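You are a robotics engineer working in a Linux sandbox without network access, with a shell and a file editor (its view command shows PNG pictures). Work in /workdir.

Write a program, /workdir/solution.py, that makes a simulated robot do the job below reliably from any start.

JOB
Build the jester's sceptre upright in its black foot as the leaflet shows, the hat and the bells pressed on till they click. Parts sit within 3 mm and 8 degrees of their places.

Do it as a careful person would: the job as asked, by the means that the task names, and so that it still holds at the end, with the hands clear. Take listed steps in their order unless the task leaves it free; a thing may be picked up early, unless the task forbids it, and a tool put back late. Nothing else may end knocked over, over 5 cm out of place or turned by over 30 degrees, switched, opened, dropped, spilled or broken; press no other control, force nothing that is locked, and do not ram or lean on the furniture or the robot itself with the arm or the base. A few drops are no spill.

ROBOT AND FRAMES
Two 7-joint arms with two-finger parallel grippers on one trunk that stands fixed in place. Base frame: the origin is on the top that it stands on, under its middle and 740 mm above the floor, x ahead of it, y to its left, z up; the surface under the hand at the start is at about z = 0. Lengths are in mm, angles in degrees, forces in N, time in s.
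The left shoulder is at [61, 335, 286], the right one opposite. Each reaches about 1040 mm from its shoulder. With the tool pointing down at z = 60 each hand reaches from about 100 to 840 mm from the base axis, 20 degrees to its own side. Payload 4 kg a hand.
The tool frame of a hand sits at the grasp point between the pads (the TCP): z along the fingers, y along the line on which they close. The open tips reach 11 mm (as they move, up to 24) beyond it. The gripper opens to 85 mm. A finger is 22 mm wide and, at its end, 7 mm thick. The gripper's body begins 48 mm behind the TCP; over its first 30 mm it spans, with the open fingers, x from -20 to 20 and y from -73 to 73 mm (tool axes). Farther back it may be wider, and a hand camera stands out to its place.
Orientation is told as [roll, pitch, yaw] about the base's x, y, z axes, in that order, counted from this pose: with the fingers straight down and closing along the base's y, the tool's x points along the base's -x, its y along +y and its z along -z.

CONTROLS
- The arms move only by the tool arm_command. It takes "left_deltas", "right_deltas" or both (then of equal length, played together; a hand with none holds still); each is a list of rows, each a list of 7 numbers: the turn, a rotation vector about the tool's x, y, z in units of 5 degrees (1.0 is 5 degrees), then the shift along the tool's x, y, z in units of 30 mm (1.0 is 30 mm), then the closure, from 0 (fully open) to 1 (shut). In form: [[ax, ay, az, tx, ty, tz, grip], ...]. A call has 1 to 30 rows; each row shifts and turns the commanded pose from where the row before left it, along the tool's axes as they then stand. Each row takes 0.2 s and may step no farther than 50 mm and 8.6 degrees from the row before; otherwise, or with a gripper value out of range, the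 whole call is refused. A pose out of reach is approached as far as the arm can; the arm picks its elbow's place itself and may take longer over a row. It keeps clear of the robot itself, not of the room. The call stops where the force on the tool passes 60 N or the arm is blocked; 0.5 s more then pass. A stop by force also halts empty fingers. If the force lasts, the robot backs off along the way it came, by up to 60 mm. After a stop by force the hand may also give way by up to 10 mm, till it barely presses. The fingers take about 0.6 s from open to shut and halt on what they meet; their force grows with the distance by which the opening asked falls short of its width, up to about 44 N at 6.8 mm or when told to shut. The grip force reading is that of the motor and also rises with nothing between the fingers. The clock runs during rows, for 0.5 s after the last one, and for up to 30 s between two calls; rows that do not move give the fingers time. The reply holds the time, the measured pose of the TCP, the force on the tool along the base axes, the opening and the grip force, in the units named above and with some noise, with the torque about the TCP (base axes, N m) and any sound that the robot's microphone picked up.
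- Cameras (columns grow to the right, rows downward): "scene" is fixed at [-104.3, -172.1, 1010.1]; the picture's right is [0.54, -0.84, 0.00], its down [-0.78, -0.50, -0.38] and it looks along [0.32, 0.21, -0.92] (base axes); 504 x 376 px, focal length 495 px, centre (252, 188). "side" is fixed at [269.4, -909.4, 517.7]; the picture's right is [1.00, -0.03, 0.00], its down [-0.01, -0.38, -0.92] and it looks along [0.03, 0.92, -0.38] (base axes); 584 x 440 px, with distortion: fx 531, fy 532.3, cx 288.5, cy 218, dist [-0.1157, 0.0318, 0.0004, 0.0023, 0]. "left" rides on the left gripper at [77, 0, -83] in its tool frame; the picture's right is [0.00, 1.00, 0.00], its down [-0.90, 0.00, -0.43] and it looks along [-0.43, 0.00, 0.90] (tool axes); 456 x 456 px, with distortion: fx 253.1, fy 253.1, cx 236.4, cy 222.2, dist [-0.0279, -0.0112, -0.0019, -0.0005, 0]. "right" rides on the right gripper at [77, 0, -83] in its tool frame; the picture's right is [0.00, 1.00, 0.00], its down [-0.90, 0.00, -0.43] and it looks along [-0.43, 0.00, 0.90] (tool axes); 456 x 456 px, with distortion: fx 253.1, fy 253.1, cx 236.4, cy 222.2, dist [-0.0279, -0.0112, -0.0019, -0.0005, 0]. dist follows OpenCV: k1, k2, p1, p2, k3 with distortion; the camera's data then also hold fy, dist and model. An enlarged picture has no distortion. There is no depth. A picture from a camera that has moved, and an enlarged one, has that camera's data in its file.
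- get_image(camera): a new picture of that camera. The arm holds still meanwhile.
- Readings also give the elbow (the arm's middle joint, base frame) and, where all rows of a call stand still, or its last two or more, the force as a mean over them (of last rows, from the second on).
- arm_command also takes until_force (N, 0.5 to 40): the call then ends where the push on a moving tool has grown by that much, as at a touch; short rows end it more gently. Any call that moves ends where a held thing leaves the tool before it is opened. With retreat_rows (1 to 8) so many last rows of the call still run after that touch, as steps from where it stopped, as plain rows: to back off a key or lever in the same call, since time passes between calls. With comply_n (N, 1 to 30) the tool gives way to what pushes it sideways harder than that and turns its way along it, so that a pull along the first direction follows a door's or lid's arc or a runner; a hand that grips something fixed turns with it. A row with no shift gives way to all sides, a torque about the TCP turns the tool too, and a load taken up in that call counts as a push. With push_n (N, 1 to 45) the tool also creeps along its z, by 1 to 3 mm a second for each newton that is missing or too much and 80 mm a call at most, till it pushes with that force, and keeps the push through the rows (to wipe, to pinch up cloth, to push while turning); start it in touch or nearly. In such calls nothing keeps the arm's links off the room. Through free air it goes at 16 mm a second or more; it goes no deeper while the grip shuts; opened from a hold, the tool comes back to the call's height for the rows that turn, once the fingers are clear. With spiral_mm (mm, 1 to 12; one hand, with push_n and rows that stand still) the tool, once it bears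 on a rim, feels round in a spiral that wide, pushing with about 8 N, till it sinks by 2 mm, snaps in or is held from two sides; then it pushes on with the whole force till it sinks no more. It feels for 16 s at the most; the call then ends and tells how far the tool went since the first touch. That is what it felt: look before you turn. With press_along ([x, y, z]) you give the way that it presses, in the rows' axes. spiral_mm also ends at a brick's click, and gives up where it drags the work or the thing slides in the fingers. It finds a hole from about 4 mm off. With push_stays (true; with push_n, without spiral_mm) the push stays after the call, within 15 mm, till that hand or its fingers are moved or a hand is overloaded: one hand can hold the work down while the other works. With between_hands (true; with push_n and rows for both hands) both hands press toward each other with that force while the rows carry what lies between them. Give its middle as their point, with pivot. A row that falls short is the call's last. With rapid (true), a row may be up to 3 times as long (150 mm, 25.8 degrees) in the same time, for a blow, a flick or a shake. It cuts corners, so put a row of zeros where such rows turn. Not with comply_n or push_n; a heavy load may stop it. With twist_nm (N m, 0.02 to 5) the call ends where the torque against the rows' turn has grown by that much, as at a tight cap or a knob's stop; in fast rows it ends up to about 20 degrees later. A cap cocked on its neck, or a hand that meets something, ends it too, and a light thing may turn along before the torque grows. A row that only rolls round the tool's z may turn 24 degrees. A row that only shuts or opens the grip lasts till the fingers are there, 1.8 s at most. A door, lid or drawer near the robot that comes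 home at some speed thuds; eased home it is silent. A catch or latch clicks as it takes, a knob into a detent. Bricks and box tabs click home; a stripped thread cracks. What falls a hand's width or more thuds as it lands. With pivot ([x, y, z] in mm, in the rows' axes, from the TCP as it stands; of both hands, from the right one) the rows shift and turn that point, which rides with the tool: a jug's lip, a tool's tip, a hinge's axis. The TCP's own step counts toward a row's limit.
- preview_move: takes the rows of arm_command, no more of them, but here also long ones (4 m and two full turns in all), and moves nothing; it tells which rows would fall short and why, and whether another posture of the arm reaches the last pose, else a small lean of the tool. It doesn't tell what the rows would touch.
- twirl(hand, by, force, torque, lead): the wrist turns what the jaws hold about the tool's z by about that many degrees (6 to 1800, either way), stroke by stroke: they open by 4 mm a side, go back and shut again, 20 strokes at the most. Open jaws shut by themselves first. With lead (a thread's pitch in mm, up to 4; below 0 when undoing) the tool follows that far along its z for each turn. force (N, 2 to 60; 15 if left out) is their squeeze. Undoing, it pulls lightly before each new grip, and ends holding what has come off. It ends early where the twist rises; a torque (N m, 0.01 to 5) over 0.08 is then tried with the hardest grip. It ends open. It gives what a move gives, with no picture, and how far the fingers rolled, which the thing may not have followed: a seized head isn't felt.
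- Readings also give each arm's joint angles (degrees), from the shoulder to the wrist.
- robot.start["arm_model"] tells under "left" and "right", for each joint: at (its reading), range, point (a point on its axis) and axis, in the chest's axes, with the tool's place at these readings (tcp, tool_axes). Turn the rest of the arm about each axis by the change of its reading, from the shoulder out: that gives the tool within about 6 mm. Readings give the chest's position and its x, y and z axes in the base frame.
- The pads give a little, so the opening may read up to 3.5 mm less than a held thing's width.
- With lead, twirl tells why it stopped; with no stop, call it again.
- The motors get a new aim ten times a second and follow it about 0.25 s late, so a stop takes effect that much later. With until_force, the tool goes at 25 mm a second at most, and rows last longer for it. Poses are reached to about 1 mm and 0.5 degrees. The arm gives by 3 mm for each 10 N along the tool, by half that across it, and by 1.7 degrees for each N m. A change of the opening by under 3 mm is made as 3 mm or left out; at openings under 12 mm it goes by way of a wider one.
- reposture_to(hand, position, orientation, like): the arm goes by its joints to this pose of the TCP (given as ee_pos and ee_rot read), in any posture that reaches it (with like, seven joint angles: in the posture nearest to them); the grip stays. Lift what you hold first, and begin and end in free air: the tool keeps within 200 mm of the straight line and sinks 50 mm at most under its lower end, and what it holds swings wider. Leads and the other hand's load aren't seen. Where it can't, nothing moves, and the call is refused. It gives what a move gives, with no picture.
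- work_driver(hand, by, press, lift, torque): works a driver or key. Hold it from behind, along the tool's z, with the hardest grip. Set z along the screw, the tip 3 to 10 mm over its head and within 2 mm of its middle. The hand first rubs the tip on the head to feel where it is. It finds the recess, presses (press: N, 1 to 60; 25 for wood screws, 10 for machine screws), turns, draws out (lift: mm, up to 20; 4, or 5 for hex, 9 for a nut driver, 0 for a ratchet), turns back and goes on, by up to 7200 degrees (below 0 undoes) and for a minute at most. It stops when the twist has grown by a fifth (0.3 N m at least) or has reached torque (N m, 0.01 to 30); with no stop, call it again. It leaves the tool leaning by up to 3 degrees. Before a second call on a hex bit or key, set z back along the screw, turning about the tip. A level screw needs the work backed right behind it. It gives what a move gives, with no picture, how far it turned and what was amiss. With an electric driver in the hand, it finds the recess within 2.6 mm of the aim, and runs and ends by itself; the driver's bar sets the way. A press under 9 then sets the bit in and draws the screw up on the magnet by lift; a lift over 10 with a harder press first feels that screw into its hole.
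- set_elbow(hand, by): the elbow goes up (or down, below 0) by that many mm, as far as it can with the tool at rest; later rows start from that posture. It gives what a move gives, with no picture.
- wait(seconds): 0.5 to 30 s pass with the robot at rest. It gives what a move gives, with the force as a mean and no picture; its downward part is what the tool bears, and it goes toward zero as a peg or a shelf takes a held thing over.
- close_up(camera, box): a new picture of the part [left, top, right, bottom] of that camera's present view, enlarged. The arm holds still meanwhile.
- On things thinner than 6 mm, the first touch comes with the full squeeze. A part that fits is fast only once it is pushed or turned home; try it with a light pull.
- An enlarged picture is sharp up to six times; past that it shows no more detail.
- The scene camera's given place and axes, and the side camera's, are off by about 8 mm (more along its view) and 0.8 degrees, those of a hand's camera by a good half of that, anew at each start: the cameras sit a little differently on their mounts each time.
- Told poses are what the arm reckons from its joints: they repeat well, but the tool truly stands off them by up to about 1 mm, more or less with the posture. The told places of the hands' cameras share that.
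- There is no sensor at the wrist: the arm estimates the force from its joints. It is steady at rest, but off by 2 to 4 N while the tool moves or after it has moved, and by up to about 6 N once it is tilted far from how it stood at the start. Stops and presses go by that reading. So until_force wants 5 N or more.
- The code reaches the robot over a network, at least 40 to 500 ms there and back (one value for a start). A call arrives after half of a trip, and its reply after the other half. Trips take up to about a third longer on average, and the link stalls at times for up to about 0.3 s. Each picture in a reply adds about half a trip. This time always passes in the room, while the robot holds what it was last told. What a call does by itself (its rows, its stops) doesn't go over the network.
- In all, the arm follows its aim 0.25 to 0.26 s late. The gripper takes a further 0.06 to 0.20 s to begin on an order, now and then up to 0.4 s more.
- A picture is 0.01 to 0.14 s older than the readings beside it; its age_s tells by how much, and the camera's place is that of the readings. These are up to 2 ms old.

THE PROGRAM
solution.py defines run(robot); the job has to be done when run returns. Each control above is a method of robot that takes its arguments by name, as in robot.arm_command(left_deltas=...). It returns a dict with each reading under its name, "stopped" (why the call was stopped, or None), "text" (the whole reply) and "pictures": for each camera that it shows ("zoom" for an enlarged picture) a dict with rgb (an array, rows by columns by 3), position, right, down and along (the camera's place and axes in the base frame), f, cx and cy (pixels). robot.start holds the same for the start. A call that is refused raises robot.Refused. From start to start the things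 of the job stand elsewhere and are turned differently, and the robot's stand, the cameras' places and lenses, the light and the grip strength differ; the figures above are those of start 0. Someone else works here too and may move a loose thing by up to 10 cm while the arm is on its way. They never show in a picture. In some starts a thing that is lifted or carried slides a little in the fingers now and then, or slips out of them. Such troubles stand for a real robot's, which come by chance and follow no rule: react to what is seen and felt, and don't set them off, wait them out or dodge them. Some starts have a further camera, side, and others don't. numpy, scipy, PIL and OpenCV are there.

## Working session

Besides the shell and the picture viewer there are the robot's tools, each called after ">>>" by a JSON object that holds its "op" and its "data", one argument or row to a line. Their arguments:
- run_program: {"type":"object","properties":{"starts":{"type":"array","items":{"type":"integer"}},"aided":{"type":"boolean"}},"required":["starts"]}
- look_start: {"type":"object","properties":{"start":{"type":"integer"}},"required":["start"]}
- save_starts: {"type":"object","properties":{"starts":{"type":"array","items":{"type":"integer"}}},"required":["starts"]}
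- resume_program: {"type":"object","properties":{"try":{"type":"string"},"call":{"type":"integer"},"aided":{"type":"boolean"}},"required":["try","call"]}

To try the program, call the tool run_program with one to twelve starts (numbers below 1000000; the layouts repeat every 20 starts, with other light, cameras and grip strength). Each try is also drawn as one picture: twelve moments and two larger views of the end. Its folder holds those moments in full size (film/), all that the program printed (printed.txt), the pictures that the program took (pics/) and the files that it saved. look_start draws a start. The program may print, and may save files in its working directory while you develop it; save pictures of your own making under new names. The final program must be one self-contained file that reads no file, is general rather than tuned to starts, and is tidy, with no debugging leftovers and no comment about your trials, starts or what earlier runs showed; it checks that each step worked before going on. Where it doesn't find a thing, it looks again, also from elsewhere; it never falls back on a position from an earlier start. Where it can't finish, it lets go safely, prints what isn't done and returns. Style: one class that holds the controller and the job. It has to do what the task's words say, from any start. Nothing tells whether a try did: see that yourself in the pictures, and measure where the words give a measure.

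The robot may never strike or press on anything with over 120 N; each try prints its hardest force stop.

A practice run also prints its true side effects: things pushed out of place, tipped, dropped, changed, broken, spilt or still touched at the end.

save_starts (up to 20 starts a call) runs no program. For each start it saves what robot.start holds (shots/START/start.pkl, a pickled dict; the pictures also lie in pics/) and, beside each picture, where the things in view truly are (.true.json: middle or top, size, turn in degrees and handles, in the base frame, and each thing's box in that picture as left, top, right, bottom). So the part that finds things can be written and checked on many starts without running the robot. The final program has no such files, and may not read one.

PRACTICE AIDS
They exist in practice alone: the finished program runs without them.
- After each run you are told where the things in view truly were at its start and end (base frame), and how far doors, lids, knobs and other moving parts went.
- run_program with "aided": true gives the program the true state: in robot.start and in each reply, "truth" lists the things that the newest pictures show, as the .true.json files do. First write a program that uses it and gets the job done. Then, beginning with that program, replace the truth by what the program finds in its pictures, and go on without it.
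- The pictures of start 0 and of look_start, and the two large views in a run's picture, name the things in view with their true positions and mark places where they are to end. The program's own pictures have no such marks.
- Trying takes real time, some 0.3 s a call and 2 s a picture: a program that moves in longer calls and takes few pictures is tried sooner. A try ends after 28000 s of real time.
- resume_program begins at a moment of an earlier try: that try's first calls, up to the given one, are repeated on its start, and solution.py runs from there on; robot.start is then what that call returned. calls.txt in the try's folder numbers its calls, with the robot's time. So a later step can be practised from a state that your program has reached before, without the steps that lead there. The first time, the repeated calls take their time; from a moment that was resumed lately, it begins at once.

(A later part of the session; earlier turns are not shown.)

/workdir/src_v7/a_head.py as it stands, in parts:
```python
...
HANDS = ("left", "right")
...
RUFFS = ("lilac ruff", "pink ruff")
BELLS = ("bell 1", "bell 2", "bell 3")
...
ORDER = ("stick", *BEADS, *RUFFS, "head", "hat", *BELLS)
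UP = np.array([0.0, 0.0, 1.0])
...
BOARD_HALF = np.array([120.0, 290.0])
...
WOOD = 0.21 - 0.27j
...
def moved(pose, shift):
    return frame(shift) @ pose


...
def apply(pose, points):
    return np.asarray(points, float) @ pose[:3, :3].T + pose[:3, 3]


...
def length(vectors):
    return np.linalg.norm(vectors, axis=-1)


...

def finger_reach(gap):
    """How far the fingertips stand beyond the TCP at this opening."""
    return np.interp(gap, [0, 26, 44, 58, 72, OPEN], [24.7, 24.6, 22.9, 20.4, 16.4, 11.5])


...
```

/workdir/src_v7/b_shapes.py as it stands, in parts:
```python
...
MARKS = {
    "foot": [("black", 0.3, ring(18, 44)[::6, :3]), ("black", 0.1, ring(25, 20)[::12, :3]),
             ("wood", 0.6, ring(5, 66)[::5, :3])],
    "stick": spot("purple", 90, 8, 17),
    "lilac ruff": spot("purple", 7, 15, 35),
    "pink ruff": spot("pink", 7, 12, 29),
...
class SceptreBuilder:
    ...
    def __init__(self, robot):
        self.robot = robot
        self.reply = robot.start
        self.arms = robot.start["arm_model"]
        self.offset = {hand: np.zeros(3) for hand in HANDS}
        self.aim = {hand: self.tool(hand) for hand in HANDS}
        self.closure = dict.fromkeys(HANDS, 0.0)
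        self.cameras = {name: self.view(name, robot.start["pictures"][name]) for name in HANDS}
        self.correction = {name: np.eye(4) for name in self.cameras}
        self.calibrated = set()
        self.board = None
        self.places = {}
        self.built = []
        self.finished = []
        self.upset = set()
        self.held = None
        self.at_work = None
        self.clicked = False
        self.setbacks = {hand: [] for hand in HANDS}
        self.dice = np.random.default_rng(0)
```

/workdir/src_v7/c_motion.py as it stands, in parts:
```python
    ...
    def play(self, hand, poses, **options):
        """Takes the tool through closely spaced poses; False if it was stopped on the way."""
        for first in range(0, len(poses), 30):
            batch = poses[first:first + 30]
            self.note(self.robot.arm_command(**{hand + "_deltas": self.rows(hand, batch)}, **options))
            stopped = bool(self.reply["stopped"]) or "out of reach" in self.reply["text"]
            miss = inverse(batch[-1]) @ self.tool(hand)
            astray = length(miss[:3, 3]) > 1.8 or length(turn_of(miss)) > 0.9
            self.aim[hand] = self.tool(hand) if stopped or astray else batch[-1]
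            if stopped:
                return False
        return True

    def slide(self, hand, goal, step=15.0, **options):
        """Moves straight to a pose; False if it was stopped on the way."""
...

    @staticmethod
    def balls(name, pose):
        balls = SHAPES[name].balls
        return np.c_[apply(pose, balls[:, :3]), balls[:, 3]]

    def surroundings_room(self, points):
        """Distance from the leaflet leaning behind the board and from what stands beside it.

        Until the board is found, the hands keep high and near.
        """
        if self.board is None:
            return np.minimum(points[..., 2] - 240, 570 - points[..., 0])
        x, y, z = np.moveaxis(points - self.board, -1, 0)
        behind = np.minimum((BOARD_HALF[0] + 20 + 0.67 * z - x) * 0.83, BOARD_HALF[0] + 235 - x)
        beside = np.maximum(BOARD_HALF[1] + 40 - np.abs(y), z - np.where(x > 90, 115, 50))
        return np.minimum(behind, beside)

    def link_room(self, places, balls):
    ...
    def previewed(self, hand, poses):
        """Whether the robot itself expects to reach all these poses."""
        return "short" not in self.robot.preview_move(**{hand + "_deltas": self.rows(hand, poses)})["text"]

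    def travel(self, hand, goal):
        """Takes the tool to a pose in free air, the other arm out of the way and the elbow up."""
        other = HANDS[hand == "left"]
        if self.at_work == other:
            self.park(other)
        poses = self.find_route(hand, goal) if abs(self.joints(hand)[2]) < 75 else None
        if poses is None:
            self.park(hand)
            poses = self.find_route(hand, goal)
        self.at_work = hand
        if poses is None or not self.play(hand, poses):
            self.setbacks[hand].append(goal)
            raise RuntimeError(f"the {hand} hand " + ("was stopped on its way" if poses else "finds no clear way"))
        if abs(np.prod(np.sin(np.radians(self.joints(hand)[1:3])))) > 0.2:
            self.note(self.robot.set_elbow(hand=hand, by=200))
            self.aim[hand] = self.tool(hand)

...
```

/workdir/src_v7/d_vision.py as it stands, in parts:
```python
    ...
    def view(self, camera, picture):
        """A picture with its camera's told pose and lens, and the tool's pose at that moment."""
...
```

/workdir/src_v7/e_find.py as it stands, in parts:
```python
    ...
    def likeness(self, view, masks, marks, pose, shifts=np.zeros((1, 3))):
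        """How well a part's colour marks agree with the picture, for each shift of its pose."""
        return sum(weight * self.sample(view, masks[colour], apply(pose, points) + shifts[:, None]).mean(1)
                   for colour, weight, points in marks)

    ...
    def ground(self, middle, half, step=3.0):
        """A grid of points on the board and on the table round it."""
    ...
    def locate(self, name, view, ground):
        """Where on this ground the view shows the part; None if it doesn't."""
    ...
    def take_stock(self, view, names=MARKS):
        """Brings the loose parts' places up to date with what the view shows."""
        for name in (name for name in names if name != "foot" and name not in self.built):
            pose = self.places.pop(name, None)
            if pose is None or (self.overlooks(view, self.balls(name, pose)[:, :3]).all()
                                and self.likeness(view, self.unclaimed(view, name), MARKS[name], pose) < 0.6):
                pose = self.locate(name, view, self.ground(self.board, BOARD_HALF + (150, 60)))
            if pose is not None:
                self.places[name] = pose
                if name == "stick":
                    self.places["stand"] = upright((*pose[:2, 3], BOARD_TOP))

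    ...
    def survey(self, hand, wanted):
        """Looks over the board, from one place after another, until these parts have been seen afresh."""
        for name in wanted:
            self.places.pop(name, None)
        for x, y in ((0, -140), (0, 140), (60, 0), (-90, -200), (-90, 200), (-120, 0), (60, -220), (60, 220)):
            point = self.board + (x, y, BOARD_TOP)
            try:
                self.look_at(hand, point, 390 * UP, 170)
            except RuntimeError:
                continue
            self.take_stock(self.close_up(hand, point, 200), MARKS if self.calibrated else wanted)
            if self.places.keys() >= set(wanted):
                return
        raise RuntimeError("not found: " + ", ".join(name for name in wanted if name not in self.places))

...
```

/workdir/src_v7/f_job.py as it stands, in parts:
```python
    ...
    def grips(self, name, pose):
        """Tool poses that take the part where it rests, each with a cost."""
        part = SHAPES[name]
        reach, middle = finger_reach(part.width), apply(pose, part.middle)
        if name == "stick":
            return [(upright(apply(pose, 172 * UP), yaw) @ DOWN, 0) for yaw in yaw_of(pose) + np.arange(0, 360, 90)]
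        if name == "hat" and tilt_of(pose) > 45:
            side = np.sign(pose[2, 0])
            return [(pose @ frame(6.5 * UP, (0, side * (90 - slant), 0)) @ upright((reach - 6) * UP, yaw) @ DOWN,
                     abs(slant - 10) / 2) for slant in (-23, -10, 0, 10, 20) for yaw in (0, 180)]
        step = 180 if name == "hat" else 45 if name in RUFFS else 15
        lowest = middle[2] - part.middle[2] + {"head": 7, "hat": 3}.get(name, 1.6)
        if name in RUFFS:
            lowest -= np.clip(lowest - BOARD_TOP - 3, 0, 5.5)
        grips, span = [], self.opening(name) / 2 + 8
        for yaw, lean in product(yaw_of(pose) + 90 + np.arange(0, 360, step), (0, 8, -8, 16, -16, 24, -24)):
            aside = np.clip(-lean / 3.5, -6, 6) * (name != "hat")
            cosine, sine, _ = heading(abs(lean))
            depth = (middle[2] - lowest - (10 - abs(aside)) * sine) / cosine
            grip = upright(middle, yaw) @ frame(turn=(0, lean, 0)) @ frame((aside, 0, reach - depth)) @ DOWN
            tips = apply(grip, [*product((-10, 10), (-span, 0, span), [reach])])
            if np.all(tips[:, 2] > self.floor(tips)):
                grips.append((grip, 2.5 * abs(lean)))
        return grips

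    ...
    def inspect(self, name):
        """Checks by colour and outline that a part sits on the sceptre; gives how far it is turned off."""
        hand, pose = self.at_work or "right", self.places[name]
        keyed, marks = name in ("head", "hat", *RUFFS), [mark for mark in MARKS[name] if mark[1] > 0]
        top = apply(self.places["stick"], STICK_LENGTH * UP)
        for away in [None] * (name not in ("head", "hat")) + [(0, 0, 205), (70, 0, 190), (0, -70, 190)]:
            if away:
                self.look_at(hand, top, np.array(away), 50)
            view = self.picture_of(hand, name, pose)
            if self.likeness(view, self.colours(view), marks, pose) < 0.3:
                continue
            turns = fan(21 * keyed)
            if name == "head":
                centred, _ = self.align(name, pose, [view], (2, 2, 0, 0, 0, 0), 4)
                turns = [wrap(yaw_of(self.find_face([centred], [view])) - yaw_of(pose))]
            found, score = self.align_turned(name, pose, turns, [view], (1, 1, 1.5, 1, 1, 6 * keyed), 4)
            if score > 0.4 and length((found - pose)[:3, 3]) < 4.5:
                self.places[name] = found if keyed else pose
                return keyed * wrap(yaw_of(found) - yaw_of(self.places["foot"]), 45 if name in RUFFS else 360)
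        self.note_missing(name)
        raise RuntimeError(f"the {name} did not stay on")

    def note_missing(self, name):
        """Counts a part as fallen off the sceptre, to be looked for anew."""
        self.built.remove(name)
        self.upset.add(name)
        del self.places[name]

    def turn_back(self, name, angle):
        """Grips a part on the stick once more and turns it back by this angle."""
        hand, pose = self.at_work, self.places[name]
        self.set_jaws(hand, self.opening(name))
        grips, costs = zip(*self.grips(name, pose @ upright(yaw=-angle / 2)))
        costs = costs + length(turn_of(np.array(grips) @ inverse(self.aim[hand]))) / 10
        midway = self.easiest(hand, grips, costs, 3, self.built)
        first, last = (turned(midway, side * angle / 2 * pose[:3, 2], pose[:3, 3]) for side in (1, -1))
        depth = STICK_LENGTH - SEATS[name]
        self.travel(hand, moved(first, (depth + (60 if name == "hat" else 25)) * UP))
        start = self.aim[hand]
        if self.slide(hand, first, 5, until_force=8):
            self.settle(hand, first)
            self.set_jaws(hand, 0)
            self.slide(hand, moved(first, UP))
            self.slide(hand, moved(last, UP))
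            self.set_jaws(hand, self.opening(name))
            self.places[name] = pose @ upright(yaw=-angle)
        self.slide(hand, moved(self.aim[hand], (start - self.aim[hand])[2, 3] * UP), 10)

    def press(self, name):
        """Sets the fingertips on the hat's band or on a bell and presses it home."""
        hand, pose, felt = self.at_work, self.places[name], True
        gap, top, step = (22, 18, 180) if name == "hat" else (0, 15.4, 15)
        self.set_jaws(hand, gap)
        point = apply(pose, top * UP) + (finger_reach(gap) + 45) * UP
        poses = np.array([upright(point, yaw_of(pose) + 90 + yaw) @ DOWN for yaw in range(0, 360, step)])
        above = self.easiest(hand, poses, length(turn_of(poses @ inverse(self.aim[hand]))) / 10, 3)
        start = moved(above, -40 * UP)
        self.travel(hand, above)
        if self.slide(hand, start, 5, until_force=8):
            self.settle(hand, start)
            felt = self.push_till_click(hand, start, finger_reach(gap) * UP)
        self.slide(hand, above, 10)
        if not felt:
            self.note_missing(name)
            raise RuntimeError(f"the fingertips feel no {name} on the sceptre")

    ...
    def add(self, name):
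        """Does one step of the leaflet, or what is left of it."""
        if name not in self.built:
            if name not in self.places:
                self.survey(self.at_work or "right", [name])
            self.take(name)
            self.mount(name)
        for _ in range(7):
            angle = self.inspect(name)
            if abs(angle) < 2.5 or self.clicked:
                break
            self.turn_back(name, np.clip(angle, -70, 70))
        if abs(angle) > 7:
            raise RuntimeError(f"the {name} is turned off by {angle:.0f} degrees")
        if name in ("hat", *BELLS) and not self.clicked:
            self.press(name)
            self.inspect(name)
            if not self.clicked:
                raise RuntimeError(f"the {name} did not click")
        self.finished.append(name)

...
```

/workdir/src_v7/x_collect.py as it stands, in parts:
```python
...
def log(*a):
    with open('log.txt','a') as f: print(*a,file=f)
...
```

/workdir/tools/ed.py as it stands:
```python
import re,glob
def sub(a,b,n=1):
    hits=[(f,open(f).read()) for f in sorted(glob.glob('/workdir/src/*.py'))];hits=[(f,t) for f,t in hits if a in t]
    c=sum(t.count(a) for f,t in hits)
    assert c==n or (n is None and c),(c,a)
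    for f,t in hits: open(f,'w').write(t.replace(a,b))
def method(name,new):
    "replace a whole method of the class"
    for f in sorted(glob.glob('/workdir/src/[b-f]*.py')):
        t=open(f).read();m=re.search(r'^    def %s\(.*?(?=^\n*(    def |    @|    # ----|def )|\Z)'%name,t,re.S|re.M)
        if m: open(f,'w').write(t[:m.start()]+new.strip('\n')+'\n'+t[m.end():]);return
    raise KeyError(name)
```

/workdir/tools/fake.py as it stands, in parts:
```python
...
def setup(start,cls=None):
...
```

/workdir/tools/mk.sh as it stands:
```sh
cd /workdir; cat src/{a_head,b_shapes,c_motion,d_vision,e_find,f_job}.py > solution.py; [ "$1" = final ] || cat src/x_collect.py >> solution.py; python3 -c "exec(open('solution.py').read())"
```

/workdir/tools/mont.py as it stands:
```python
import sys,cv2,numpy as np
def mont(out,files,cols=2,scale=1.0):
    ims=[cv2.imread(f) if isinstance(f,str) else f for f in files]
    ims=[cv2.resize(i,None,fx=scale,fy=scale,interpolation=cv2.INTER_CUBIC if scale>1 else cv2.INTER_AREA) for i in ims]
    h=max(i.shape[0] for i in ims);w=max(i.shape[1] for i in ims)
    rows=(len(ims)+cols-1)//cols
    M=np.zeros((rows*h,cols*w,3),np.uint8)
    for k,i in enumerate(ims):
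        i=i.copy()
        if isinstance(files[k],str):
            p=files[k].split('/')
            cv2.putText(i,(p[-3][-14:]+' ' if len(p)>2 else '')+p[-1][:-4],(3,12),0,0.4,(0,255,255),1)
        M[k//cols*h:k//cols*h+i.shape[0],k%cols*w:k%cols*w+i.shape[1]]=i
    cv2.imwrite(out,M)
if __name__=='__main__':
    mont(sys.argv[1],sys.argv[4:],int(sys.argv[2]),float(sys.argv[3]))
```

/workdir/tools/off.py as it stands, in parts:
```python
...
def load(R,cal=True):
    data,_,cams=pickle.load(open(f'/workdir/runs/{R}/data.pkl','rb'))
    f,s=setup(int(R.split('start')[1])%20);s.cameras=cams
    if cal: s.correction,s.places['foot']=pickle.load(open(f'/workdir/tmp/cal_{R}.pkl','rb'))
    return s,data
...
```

```bash
cd /workdir; cat > tools/pc.py <<'EOF'
"python3 tools/pc.py RUN first last : pictures with their call numbers"
import glob,os,sys
R=sys.argv[1]
pics=sorted(os.path.basename(p) for p in glob.glob(f'runs/{R}/pics/*.png') if '000_' not in p)
calls=[l.split() for l in open(f'runs/{R}/calls.txt')]
pc=[c for c in calls if c[-1] in('close_up','get_image')]
print(' '.join([f'{p[:-4]}#{c[0]}' for p,c in zip(pics,pc)][int(sys.argv[2]):int(sys.argv[3])]))
EOF
python3 tools/pc.py 029_start139 -72 999; P=runs/029_start139/pics; python3 tools/mont.py tmp/a.png 6 0.58 $(ls $P/*.png | tail -18); tail -62 runs/029_start139/calls.txt | sed 's/ s / /;s/arm_command/a/;s/preview_move/p/' | tr '\n' ';'
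```

```text
198_right#167 199_zoom#168 204_zoom#172 215_zoom#182 218_zoom#185 221_zoom#188 223_zoom#190 227_zoom#194 231_zoom#197 235_right#201 236_zoom#202 241_zoom#206 251_zoom#216 255_zoom#219 258_zoom#222 260_zoom#224 263_zoom#227 266_zoom#230 271_right#234 272_zoom#235 275_zoom#238 281_zoom#243 284_zoom#246 287_zoom#249 289_zoom#251 294_zoom#256 298_zoom#259 314_zoom#274 329_zoom#289 336_right#295 337_zoom#296 342_zoom#301 353_zoom#311 356_zoom#314 359_zoom#317 361_zoom#319 366_zoom#324 372_zoom#329 376_right#333 377_zoom#334 381_zoom#338 386_zoom#343 390_zoom#346 395_zoom#351 397_zoom#353 405_zoom#360 410_zoom#365 425_zoom#379 436_zoom#390 450_zoom#403 454_right#407 455_zoom#408 458_zoom#411 463_zoom#415 466_zoom#418 469_zoom#421 471_zoom#423 475_zoom#427 478_zoom#430 492_zoom#444 502_left#453 503_zoom#454 508_zoom#459 514_zoom#465 523_zoom#473 526_zoom#476 529_zoom#479 532_zoom#482 537_zoom#487 540_zoom#490 543_zoom#493 546_zoom#496
438 657.7 a;439 658.5 a;440 659.3 a;441 660.1 a;442 661.7 a;443 663.5 a;444 663.6 close_up;445 665.6 a;446 665.9 p;447 670.1 a;448 672.5 reposture_to;449 672.6 p;450 679.2 a;451 681.2 a;452 683.1 set_elbow;453 683.2 get_image;454 683.3 close_up;455 684.2 p;456 684.3 p;457 689.1 a;458 691.0 set_elbow;459 691.1 close_up;460 694.4 a;461 695.4 a;462 696.4 a;463 697.8 a;464 700.4 a;465 700.5 close_up;466 701.0 p;467 701.5 p;468 707.9 a;469 709.5 wait;470 710.9 a;471 711.2 p;472 713.2 a;473 713.3 close_up;474 713.8 p;475 716.4 a;476 716.5 close_up;477 716.9 p;478 718.7 a;479 718.8 close_up;480 719.2 p;481 721.7 a;482 721.8 close_up;483 722.2 p;484 722.3 p;485 722.4 p;486 726.6 a;487 726.7 close_up;488 727.1 p;489 729.3 a;490 729.4 close_up;491 729.9 p;492 733.5 a;493 733.6 close_up;494 734.0 p;495 737.8 a;496 737.9 close_up;497 738.9 p;498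 742.7 a;499 746.0 reposture_to;
```

View /workdir/tmp/a.png

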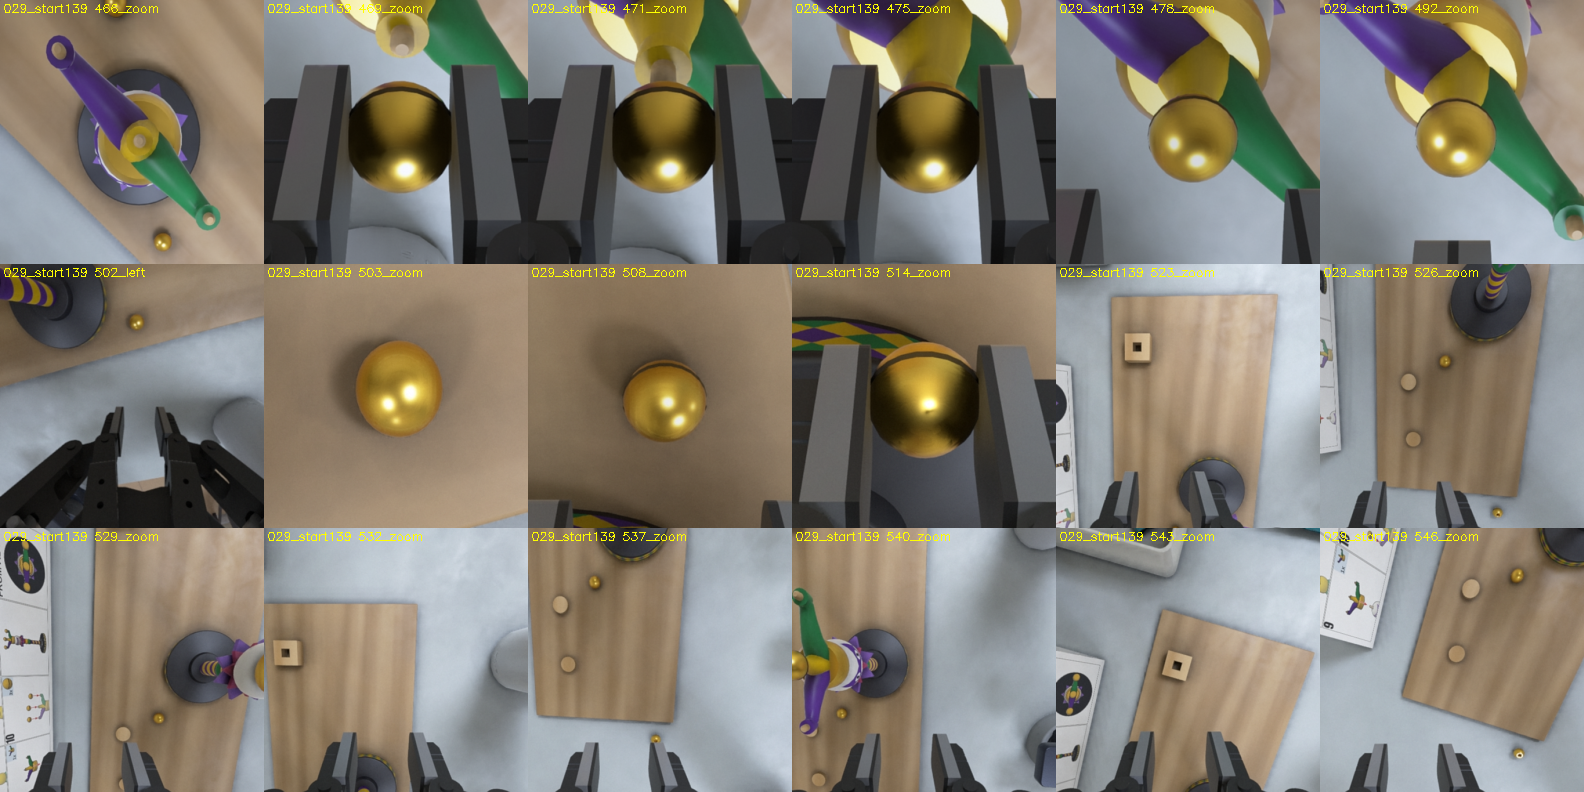

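```bash
cd /workdir; P=runs/029_start139/pics; python3 tools/mont.py tmp/a.png 5 0.7 $P/263_zoom.png $P/266_zoom.png $P/281_zoom.png $P/284_zoom.png $P/289_zoom.png $P/294_zoom.png $P/298_zoom.png $P/314_zoom.png $P/329_zoom.png $P/356_zoom.png
cat > solution.py <<'EOF'
def run(robot):
    print("\n".join(l for l in robot.start["text"].splitlines() if not l.startswith(("right_", "chest"))))
EOF
```

```text
(no output)
```

View /workdir/tmp/a.png

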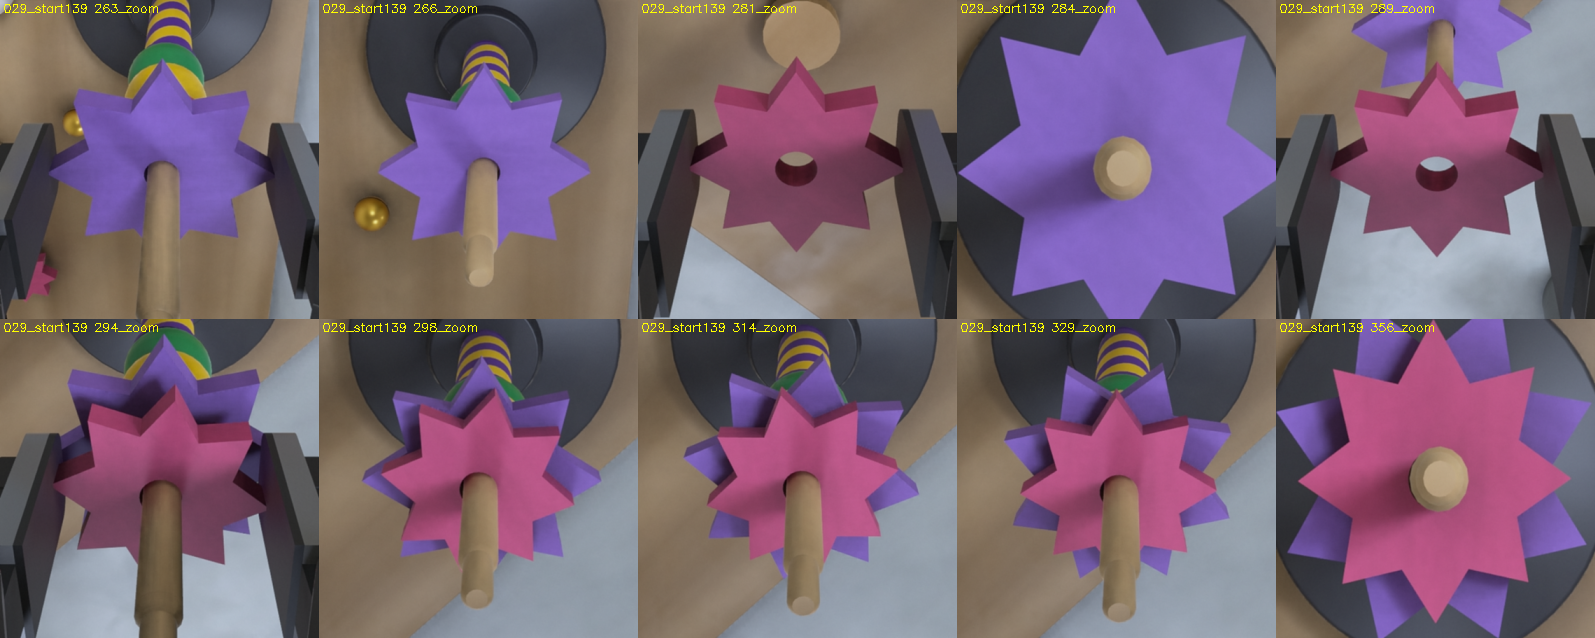

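>>> {"op": "resume_program", "data": {
  "try": "029_start139",
  "call": 468
}}

```text
start 139: the program ran to its end; ended at 708 s after 0 calls; force stops 0; side effects: none; picture: runs/031_start139/film.png
truly, at the start (base frame, mm): striped stick middle [418.0, -335.0, 117.0], turned -90.0 degrees; green bead middle [268.0, 66.0, 19.0], turned -162.0 degrees; yellow bead middle [403.0, -193.0, 19.0], turned -112.0 degrees; red bead middle [341.0, 17.0, 19.0], turned -90.0 degrees; large lilac ruff middle [408.0, -10.0, 23.0], turned -90.0 degrees; small pink ruff middle [398.0, 80.0, 23.0], turned -90.0 degrees; jester head middle [396.0, -131.0, 30.0], turned -2.0 degrees; jester hat middle [409.0, -261.0, 23.0], turned -10.0 degrees; gold bell middle [353.0, -40.0, 19.0], turned 143.0 degrees; gold bell middle [253.0, -197.0, 19.0], turned -142.0 degrees; gold bell middle [352.0, -330.0, 19.0], turned 117.0 degrees; sceptre leaflet middle [629.0, -101.0, 133.0], turned -90.0 degrees; teal painting t-shirt middle [570.0, -614.0, 36.0], its own corners (two of the hem, then the upper outer ends) [[649.0, -609.0, 5.0], [577.0, -618.0, 5.0], [521.0, -516.0, 5.0], [625.0, -691.0, 5.0]], the middle of its top edge [486.0, -591.0, 9.0], 20% lying open; shirt basket middle [573.0, -605.0, 45.0], turned 90.0 degrees; folded teal t-shirt middle [313.0, -655.0, 31.0], turned -89.0 degrees; folded teal t-shirt middle [323.0, -651.0, 10.0], turned -91.0 degrees
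truly, at the end (base frame, mm): striped stick middle [298.0, -120.0, 123.0], turned -92.0 degrees; green bead middle [298.0, -120.0, 119.0], turned -165.0 degrees; yellow bead middle [298.0, -120.0, 134.0], turned -120.0 degrees; red bead middle [299.0, -120.0, 150.0], turned -78.0 degrees; large lilac ruff middle [299.0, -120.0, 162.0], turned -66.0 degrees; small pink ruff middle [299.0, -120.0, 169.0], turned -134.0 degrees; jester head middle [298.0, -119.0, 191.0], turned -90.0 degrees; jester hat middle [298.0, -120.0, 237.0], turned -90.0 degrees; gold bell middle [353.0, -40.0, 19.0], turned 143.0 degrees; gold bell middle [294.0, 149.0, 33.0], turned -173.0 degrees; gold bell middle [298.0, -120.0, 264.0], turned 118.0 degrees; folded teal t-shirt middle [313.0, -655.0, 31.0], turned -89.0 degrees; iron foot middle [298.0, -120.0, 26.0], turned -90.0 degrees; folded teal t-shirt middle [323.0, -651.0, 10.0], turned -91.0 degrees; sceptre work board middle [343.0, -120.0, 18.0], turned -90.0 degrees; red tape gun middle [187.0, -886.0, 29.0], turned 10.0 degrees
time_s: 707.9
left_ee_pos: [293.6, -43.4, 348.6]
left_ee_rot: [0.1, 0.3, 90.1]
left_wrist_force: [1.6, 1.8, 0.0]
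left_moment: [-0.32, 0.23, 0.27]
left_finger_gap: 0.0
left_gripper_force: 18.8
left_joint angles: [58.3, 17.4, 1.0, 77.9, -0.6, 84.4, 32.6]
left_elbow: [130.9, 226.0, 687.0]
left joints allow a turn about the tool's z of: [150.0, -220.0]
heard: thud
stopped in row 29 (left hand): the held thing left the tool; the commanded pose is now the measured one
```

```bash
cd /workdir; bash tools/mk.sh final; md5sum solution.py
```

```text
7e1240f0e94d376f6dcde7ee153e985c  solution.py
```

```bash
cd /workdir
python3 - <<'EOF'
import json,glob,numpy as np,collections
R=collections.defaultdict(list)
for st in range(20):
    T={}
    for f in glob.glob(f'shots/{st}/pics/*.true.json')+glob.glob(f'shots/{5000+st}/pics/*.true.json'):
        for t in json.load(open(f))['things']:
            if 'centre' in t: T[t['name'],round(t['centre'][2])]=t
    s=[t for t in T.values() if t['name']=='striped stick'][0];b=np.array(s['centre'])*(1,1,0)+(-75,215,0);R['BOARD'].append([*b,0,0,0,0])
    for t in T.values():
        if not any(k in t['name'] for k in('bead','bell','ruff','jester','stick')): R[t['name']].append([*(np.array(t['centre'])-b),*t.get('size',(0,0,0)),t.get('yaw',0)])
for n,a in R.items():
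    a=np.array(a);print(n,len(a),a.min(0).round().astype(int),a.max(0).round().astype(int))
EOF
python3 tools/mont.py tmp/a.png 3 0.9 shots/5006/pics/000_side.png shots/5003/pics/000_side.png shots/5018/pics/000_side.png shots/5006/pics/000_scene.png shots/5010/pics/000_scene.png shots/5018/pics/000_scene.png
```

```text
BOARD 20 [ 243 -170    0    0    0    0    0] [343  30   0   0   0   0   0]
teal painting t-shirt 20 [ 227 -494   36    0    0    0    0] [ 227 -494   36    0    0    0    0]
shirt basket 20 [ 230 -485   45  300  230   90   90] [ 230 -485   45  300  230   90   90]
sceptre leaflet 20 [256 -88 133 420 193 265 -95] [289  53 133 420 193 265 -86]
sceptre work board 19 [  0   0  18 580 240  35 -90] [  0   0  18 580 240  35 -90]
iron foot 16 [-45   0  26 104 104  30 -90] [-45   0  26 104 104  30 -90]
folded teal t-shirt 19 [ -30 -535   10  189  229   21  -91] [ -20 -531   31  189  229   21  -89]
```

View /workdir/tmp/a.png

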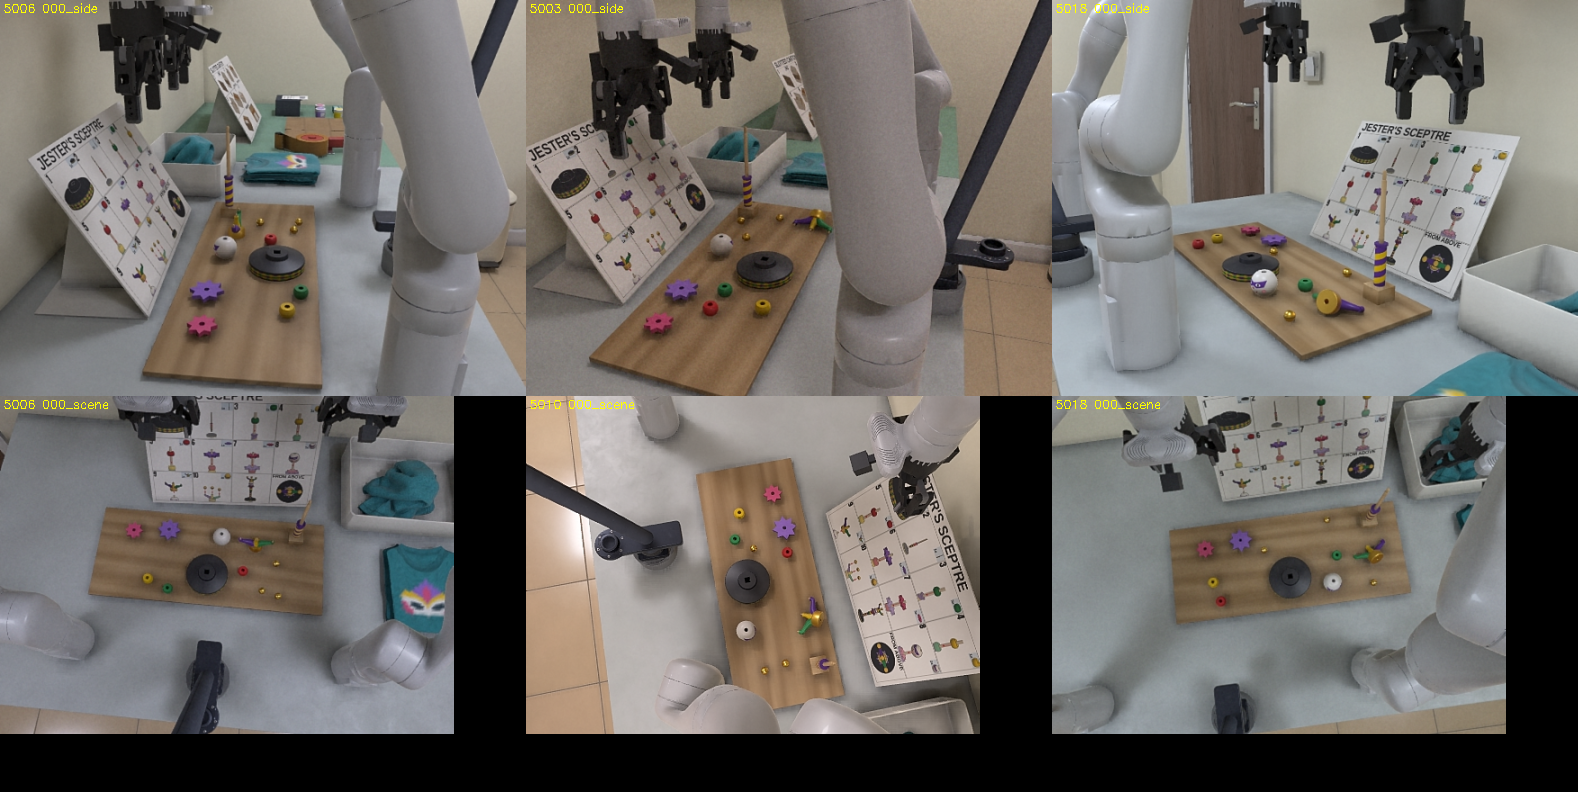

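```bash
cd /workdir; export OMP_NUM_THREADS=1 OPENBLAS_NUM_THREADS=1; cat > tmp/e.py <<'EOF'
exec(open('/workdir/tools/ed.py').read())
# colour cast
sub('''def finger_reach(gap):''','''def tints(rgb):
    """Each pixel's tint, and the logarithm of its blue as a measure of its brightness."""
    red, green, blue = cv2.split(np.log(cv2.GaussianBlur(np.float32(rgb), (0, 0), 0.8) + 6))
    return red - green + 1j * (blue - green), blue


def finger_reach(gap):''')
sub('''        self.calibrated = set()
''','''        self.cast_votes = {name: np.zeros((101, 101)) for name in self.cameras}
        self.calibrated = set()
''')
sub('''    @staticmethod
    def colours(view):
        """A mask for each colour, with the board's wood as the measure of cast and brightness."""
        if view.colours is None:
            red, green, blue = cv2.split(np.log(cv2.GaussianBlur(view.rgb.astype(np.float32), (0, 0), 0.8) + 6))
            tint = red - green + 1j * (blue - green)
''','''    def balanced(self, view):
        """The picture without its camera's cast: the tint under which its pictures show most grey and wood."""
        tint, votes = tints(view.rgb)[0].ravel(), self.cast_votes[view.camera]
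        grey, wood = (np.histogram2d(cast.real, cast.imag, len(votes), [(-0.505, 0.505)] * 2)[0]
                      for cast in (tint, tint - WOOD))
        votes += ndimage.gaussian_filter(grey, 2.5) * ndimage.gaussian_filter(wood, 2.5)
        red, blue = np.array(np.unravel_index(votes.argmax(), votes.shape)) / 100 - 0.5
        return view.rgb / np.exp([red, 0, blue])

    def colours(self, view):
        """A mask for each colour, with the board's wood as the measure of tint and brightness."""
        if view.colours is None:
            tint, blue = tints(self.balanced(view))
''')
# table beside the board
sub('''        """Distance from the leaflet leaning behind the board and from what stands beside it.
''','''        """Distance from the leaflet leaning behind the board and from the laundry to its right.
''')
sub('''        beside = np.maximum(BOARD_HALF[1] + 40 - np.abs(y), z - np.where(x > 90, 115, 50))
        return np.minimum(behind, beside)
''','''        basket = np.max([BOARD_HALF[1] + 40 + y, 100 - x, z - 115], 0)
        shirts = np.maximum(BOARD_HALF[1] + 130 + y, z - 50)
        return np.min([behind, basket, shirts], 0)
''')
sub('''        """Brings the loose parts' places up to date with what the view shows."""
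''','''        """Brings the loose parts' places up to date with the view; one that fell may be far out on the table."""
''')
sub('''                pose = self.locate(name, view, self.ground(self.board, BOARD_HALF + (150, 60)))
''','''                aside, margin = ((-100, 100, 0), (160, 230)) if name in self.upset else (0, (150, 60))
                pose = self.locate(name, view, self.ground(self.board + aside, BOARD_HALF + margin))
''')
sub('''        """Looks over the board, from one place after another, until these parts have been seen afresh."""
''','''        """Looks over board and table, from one place after another, until these parts have been seen afresh."""
''')
sub('''(-120, 0), (60, -220), (60, 220)):
''','''(-120, 0), (60, -220), (60, 220),
                     (0, 380), (-230, 120), (-230, -120), (-60, -350), (-130, 500), (80, 500)):
''')
sub('''            raise RuntimeError(f"the {hand} hand " + ("was stopped on its way" if poses else "finds no clear way"))
''','''            reason = f"was stopped ({self.reply['stopped'] or 'out of reach'})" if poses else "finds no clear way"
            raise RuntimeError(f"the {hand} hand {reason}")
''')
# ruffs
sub('''        if name in RUFFS:
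            lowest -=''','''        if name in RUFFS and name not in self.built:
            lowest -=''')
sub('''            self.slide(hand, moved(first, UP))
            self.slide(hand, moved(last, UP))
''','''            self.slide(hand, moved(first, 2 * UP))
            self.slide(hand, moved(last, 2 * UP))
''')
sub('''            if self.likeness(view, self.colours(view), marks, pose) < 0.3:
''','''            if name not in self.finished and self.likeness(view, self.colours(view), marks, pose) < 0.3:
''')
sub('''        self.note_missing(name)
        raise RuntimeError(f"the {name} did not stay on")
''','''        if name not in self.finished:
            self.note_missing(name)
        raise RuntimeError(f"the {name} is not seen on the sceptre")
''')
sub('''        for _ in range(7):
            angle = self.inspect(name)
            if abs(angle) < 2.5 or self.clicked:
                break
            self.turn_back(name, np.clip(angle, -70, 70))
        if abs(angle) > 7:
            raise RuntimeError(f"the {name} is turned off by {angle:.0f} degrees")
''','''        self.straighten(RUFFS if name == "pink ruff" else [name])
''')
sub('''    def press(self, name):
''','''    def straighten(self, names):
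        """Checks parts that lie on one another and turns them, the lowest first, as the leaflet shows them."""
        for turns_left in range(7, -1, -1):
            askew = [(name, angle) for name in names if abs(angle := self.inspect(name)) > 2.5]
            if not askew or not turns_left or self.clicked:
                break
            name, angle = askew[0]
            self.turn_back(name, np.clip(angle, -70, 70))
        for name, angle in askew:
            if abs(angle) > 7:
                raise RuntimeError(f"the {name} is turned off by {angle:.0f} degrees")

    def press(self, name):
''')
EOF
python3 tmp/e.py; bash tools/mk.sh final; python3 tools/lint.py; awk 'length>120' solution.py; rm -rf src_v8; cp -r src src_v8
cat > tmp/c3.py <<'EOF'
exec(open('/workdir/tools/off.py').read())
rng=np.random.default_rng(0)
def spoil(rgb,gain,blur,noise):
    x=(rgb/255.)**2.2*gain;x=np.clip(x,0,1)**(1/2.2)*255
    if blur: x=cv2.GaussianBlur(x,(0,0),blur)
    return np.clip(x+rng.normal(0,noise,x.shape),0,255).astype(np.uint8)
CASES={'none':((1,1,1),0,0),'red':((1.7,1,.7),0,0),'blue':((.6,1,1.5),0,0),'green':((.72,1,.72),0,0),'magenta':((1.35,1,1.35),0,0),'dark':((.3,.3,.3),0,1.5),'bright':((1.9,)*3,0,0),'blur':((1,1,1),1.3,0),'noise':((1,1,1),0,5)}
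for p in sorted(glob.glob('runs/022_*/data.pkl'))[int(sys.argv[1])::2]:
    R=p.split('/')[1];s,data=load(R,False)
    k=[i for i,d in enumerate(data) if d[0]=='examine' or (d[0]=='park' and i>12)][0];ref=data[k][4];bad=[]
    for c,a in CASES.items():
        def V(d):
            v=SimpleNamespace(**vars(d[2]));v.rgb=spoil(v.rgb,np.array(a[0]),*a[1:]);v.colours=v.slopes=None;return v
        for h in HANDS: s.cast_votes[h][:]=0
        s.correction=data[0][5];s.places={};s.board=None;s.built=[]
        F=s.locate('foot',V(data[0]),s.ground(np.array([280,-60,11.]),(260,330),5))
        if F is None or length((F-ref['foot'])[:2,3])>12: bad.append((c,'foot'))
        s.correction=data[k][5];s.places={'foot':ref['foot']};s.board=apply(ref['foot'],(45,0,-11))
        for d in data[12:k]: s.take_stock(V(d))
        for n in ORDER:
            if n not in s.places: bad.append((c,n,'missing'))
            elif min(length((s.places[n]-ref[m])[:3,3]) for m in (BELLS if n in BELLS else [n]))>6: bad.append((c,n,'wrong'))
        for d in data[k:]:
            if d[2].lens[0]: s.colours(V(d))
            if d[0]=='inspect':
                s.places=d[4];n=[n for n in ORDER if n in s.places and length((s.places[n]-s.places['foot'])[:2,3])<48][-1];v=V(d)
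                col=float(s.likeness(v,s.colours(v),[m for m in MARKS[n] if m[1]>0],s.places[n])[0])
                if col<.4: bad.append((c,n,round(col,2)))
    print(R,bad,flush=True)
if sys.argv[1]=='0':
    f,s=setup(146);s.places={};s.board=None
    for n in('011','018'):
        j=json.load(open(f'runs/029_start146/pics/{n}_right.json'));j['rgb']=cv2.imread(f'runs/029_start146/pics/{n}_right.png')[...,::-1].copy();v=s.view('right',j)
        if s.board is None: s.places['foot']=s.locate('foot',v,s.ground(np.array([280,-60,11.]),(260,330),5));s.board=apply(s.places['foot'],(45,0,-11))
        s.take_stock(v)
    print('146',{n:P[:2,3].round().tolist() for n,P in s.places.items()})
EOF
(timeout 560 python3 tmp/c3.py 0 > tmp/o0.txt 2>&1 &  timeout 560 python3 tmp/c3.py 1 > tmp/o1.txt 2>&1; wait); cat tmp/o0.txt tmp/o1.txt
```

```text
undefined attrs set() unused {'build', '__init__'}
unused globals set()
mount undefined {'trouble'} unused set()
persist undefined {'trouble'} unused set()
022_start100 []
022_start102 []
022_start104 []
022_start106 []
022_start108 []
022_start110 []
146 {'foot': [250.0, 29.0], 'stand': [369.0, -185.0], 'stick': [369.0, -185.0], 'lilac ruff': [360.0, 138.0], 'pink ruff': [350.0, 229.0], 'head': [349.0, 2.0], 'hat': [339.0, -85.0], 'green bead': [206.0, 121.0], 'red bead': [266.0, -59.0], 'yellow bead': [226.0, 174.0], 'bell 1': [294.0, -142.0], 'bell 2': [220.0, -110.0], 'bell 3': [210.0, -150.0]}
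022_start101 []
022_start103 []
022_start105 []
022_start107 []
022_start109 []
022_start111 []
```

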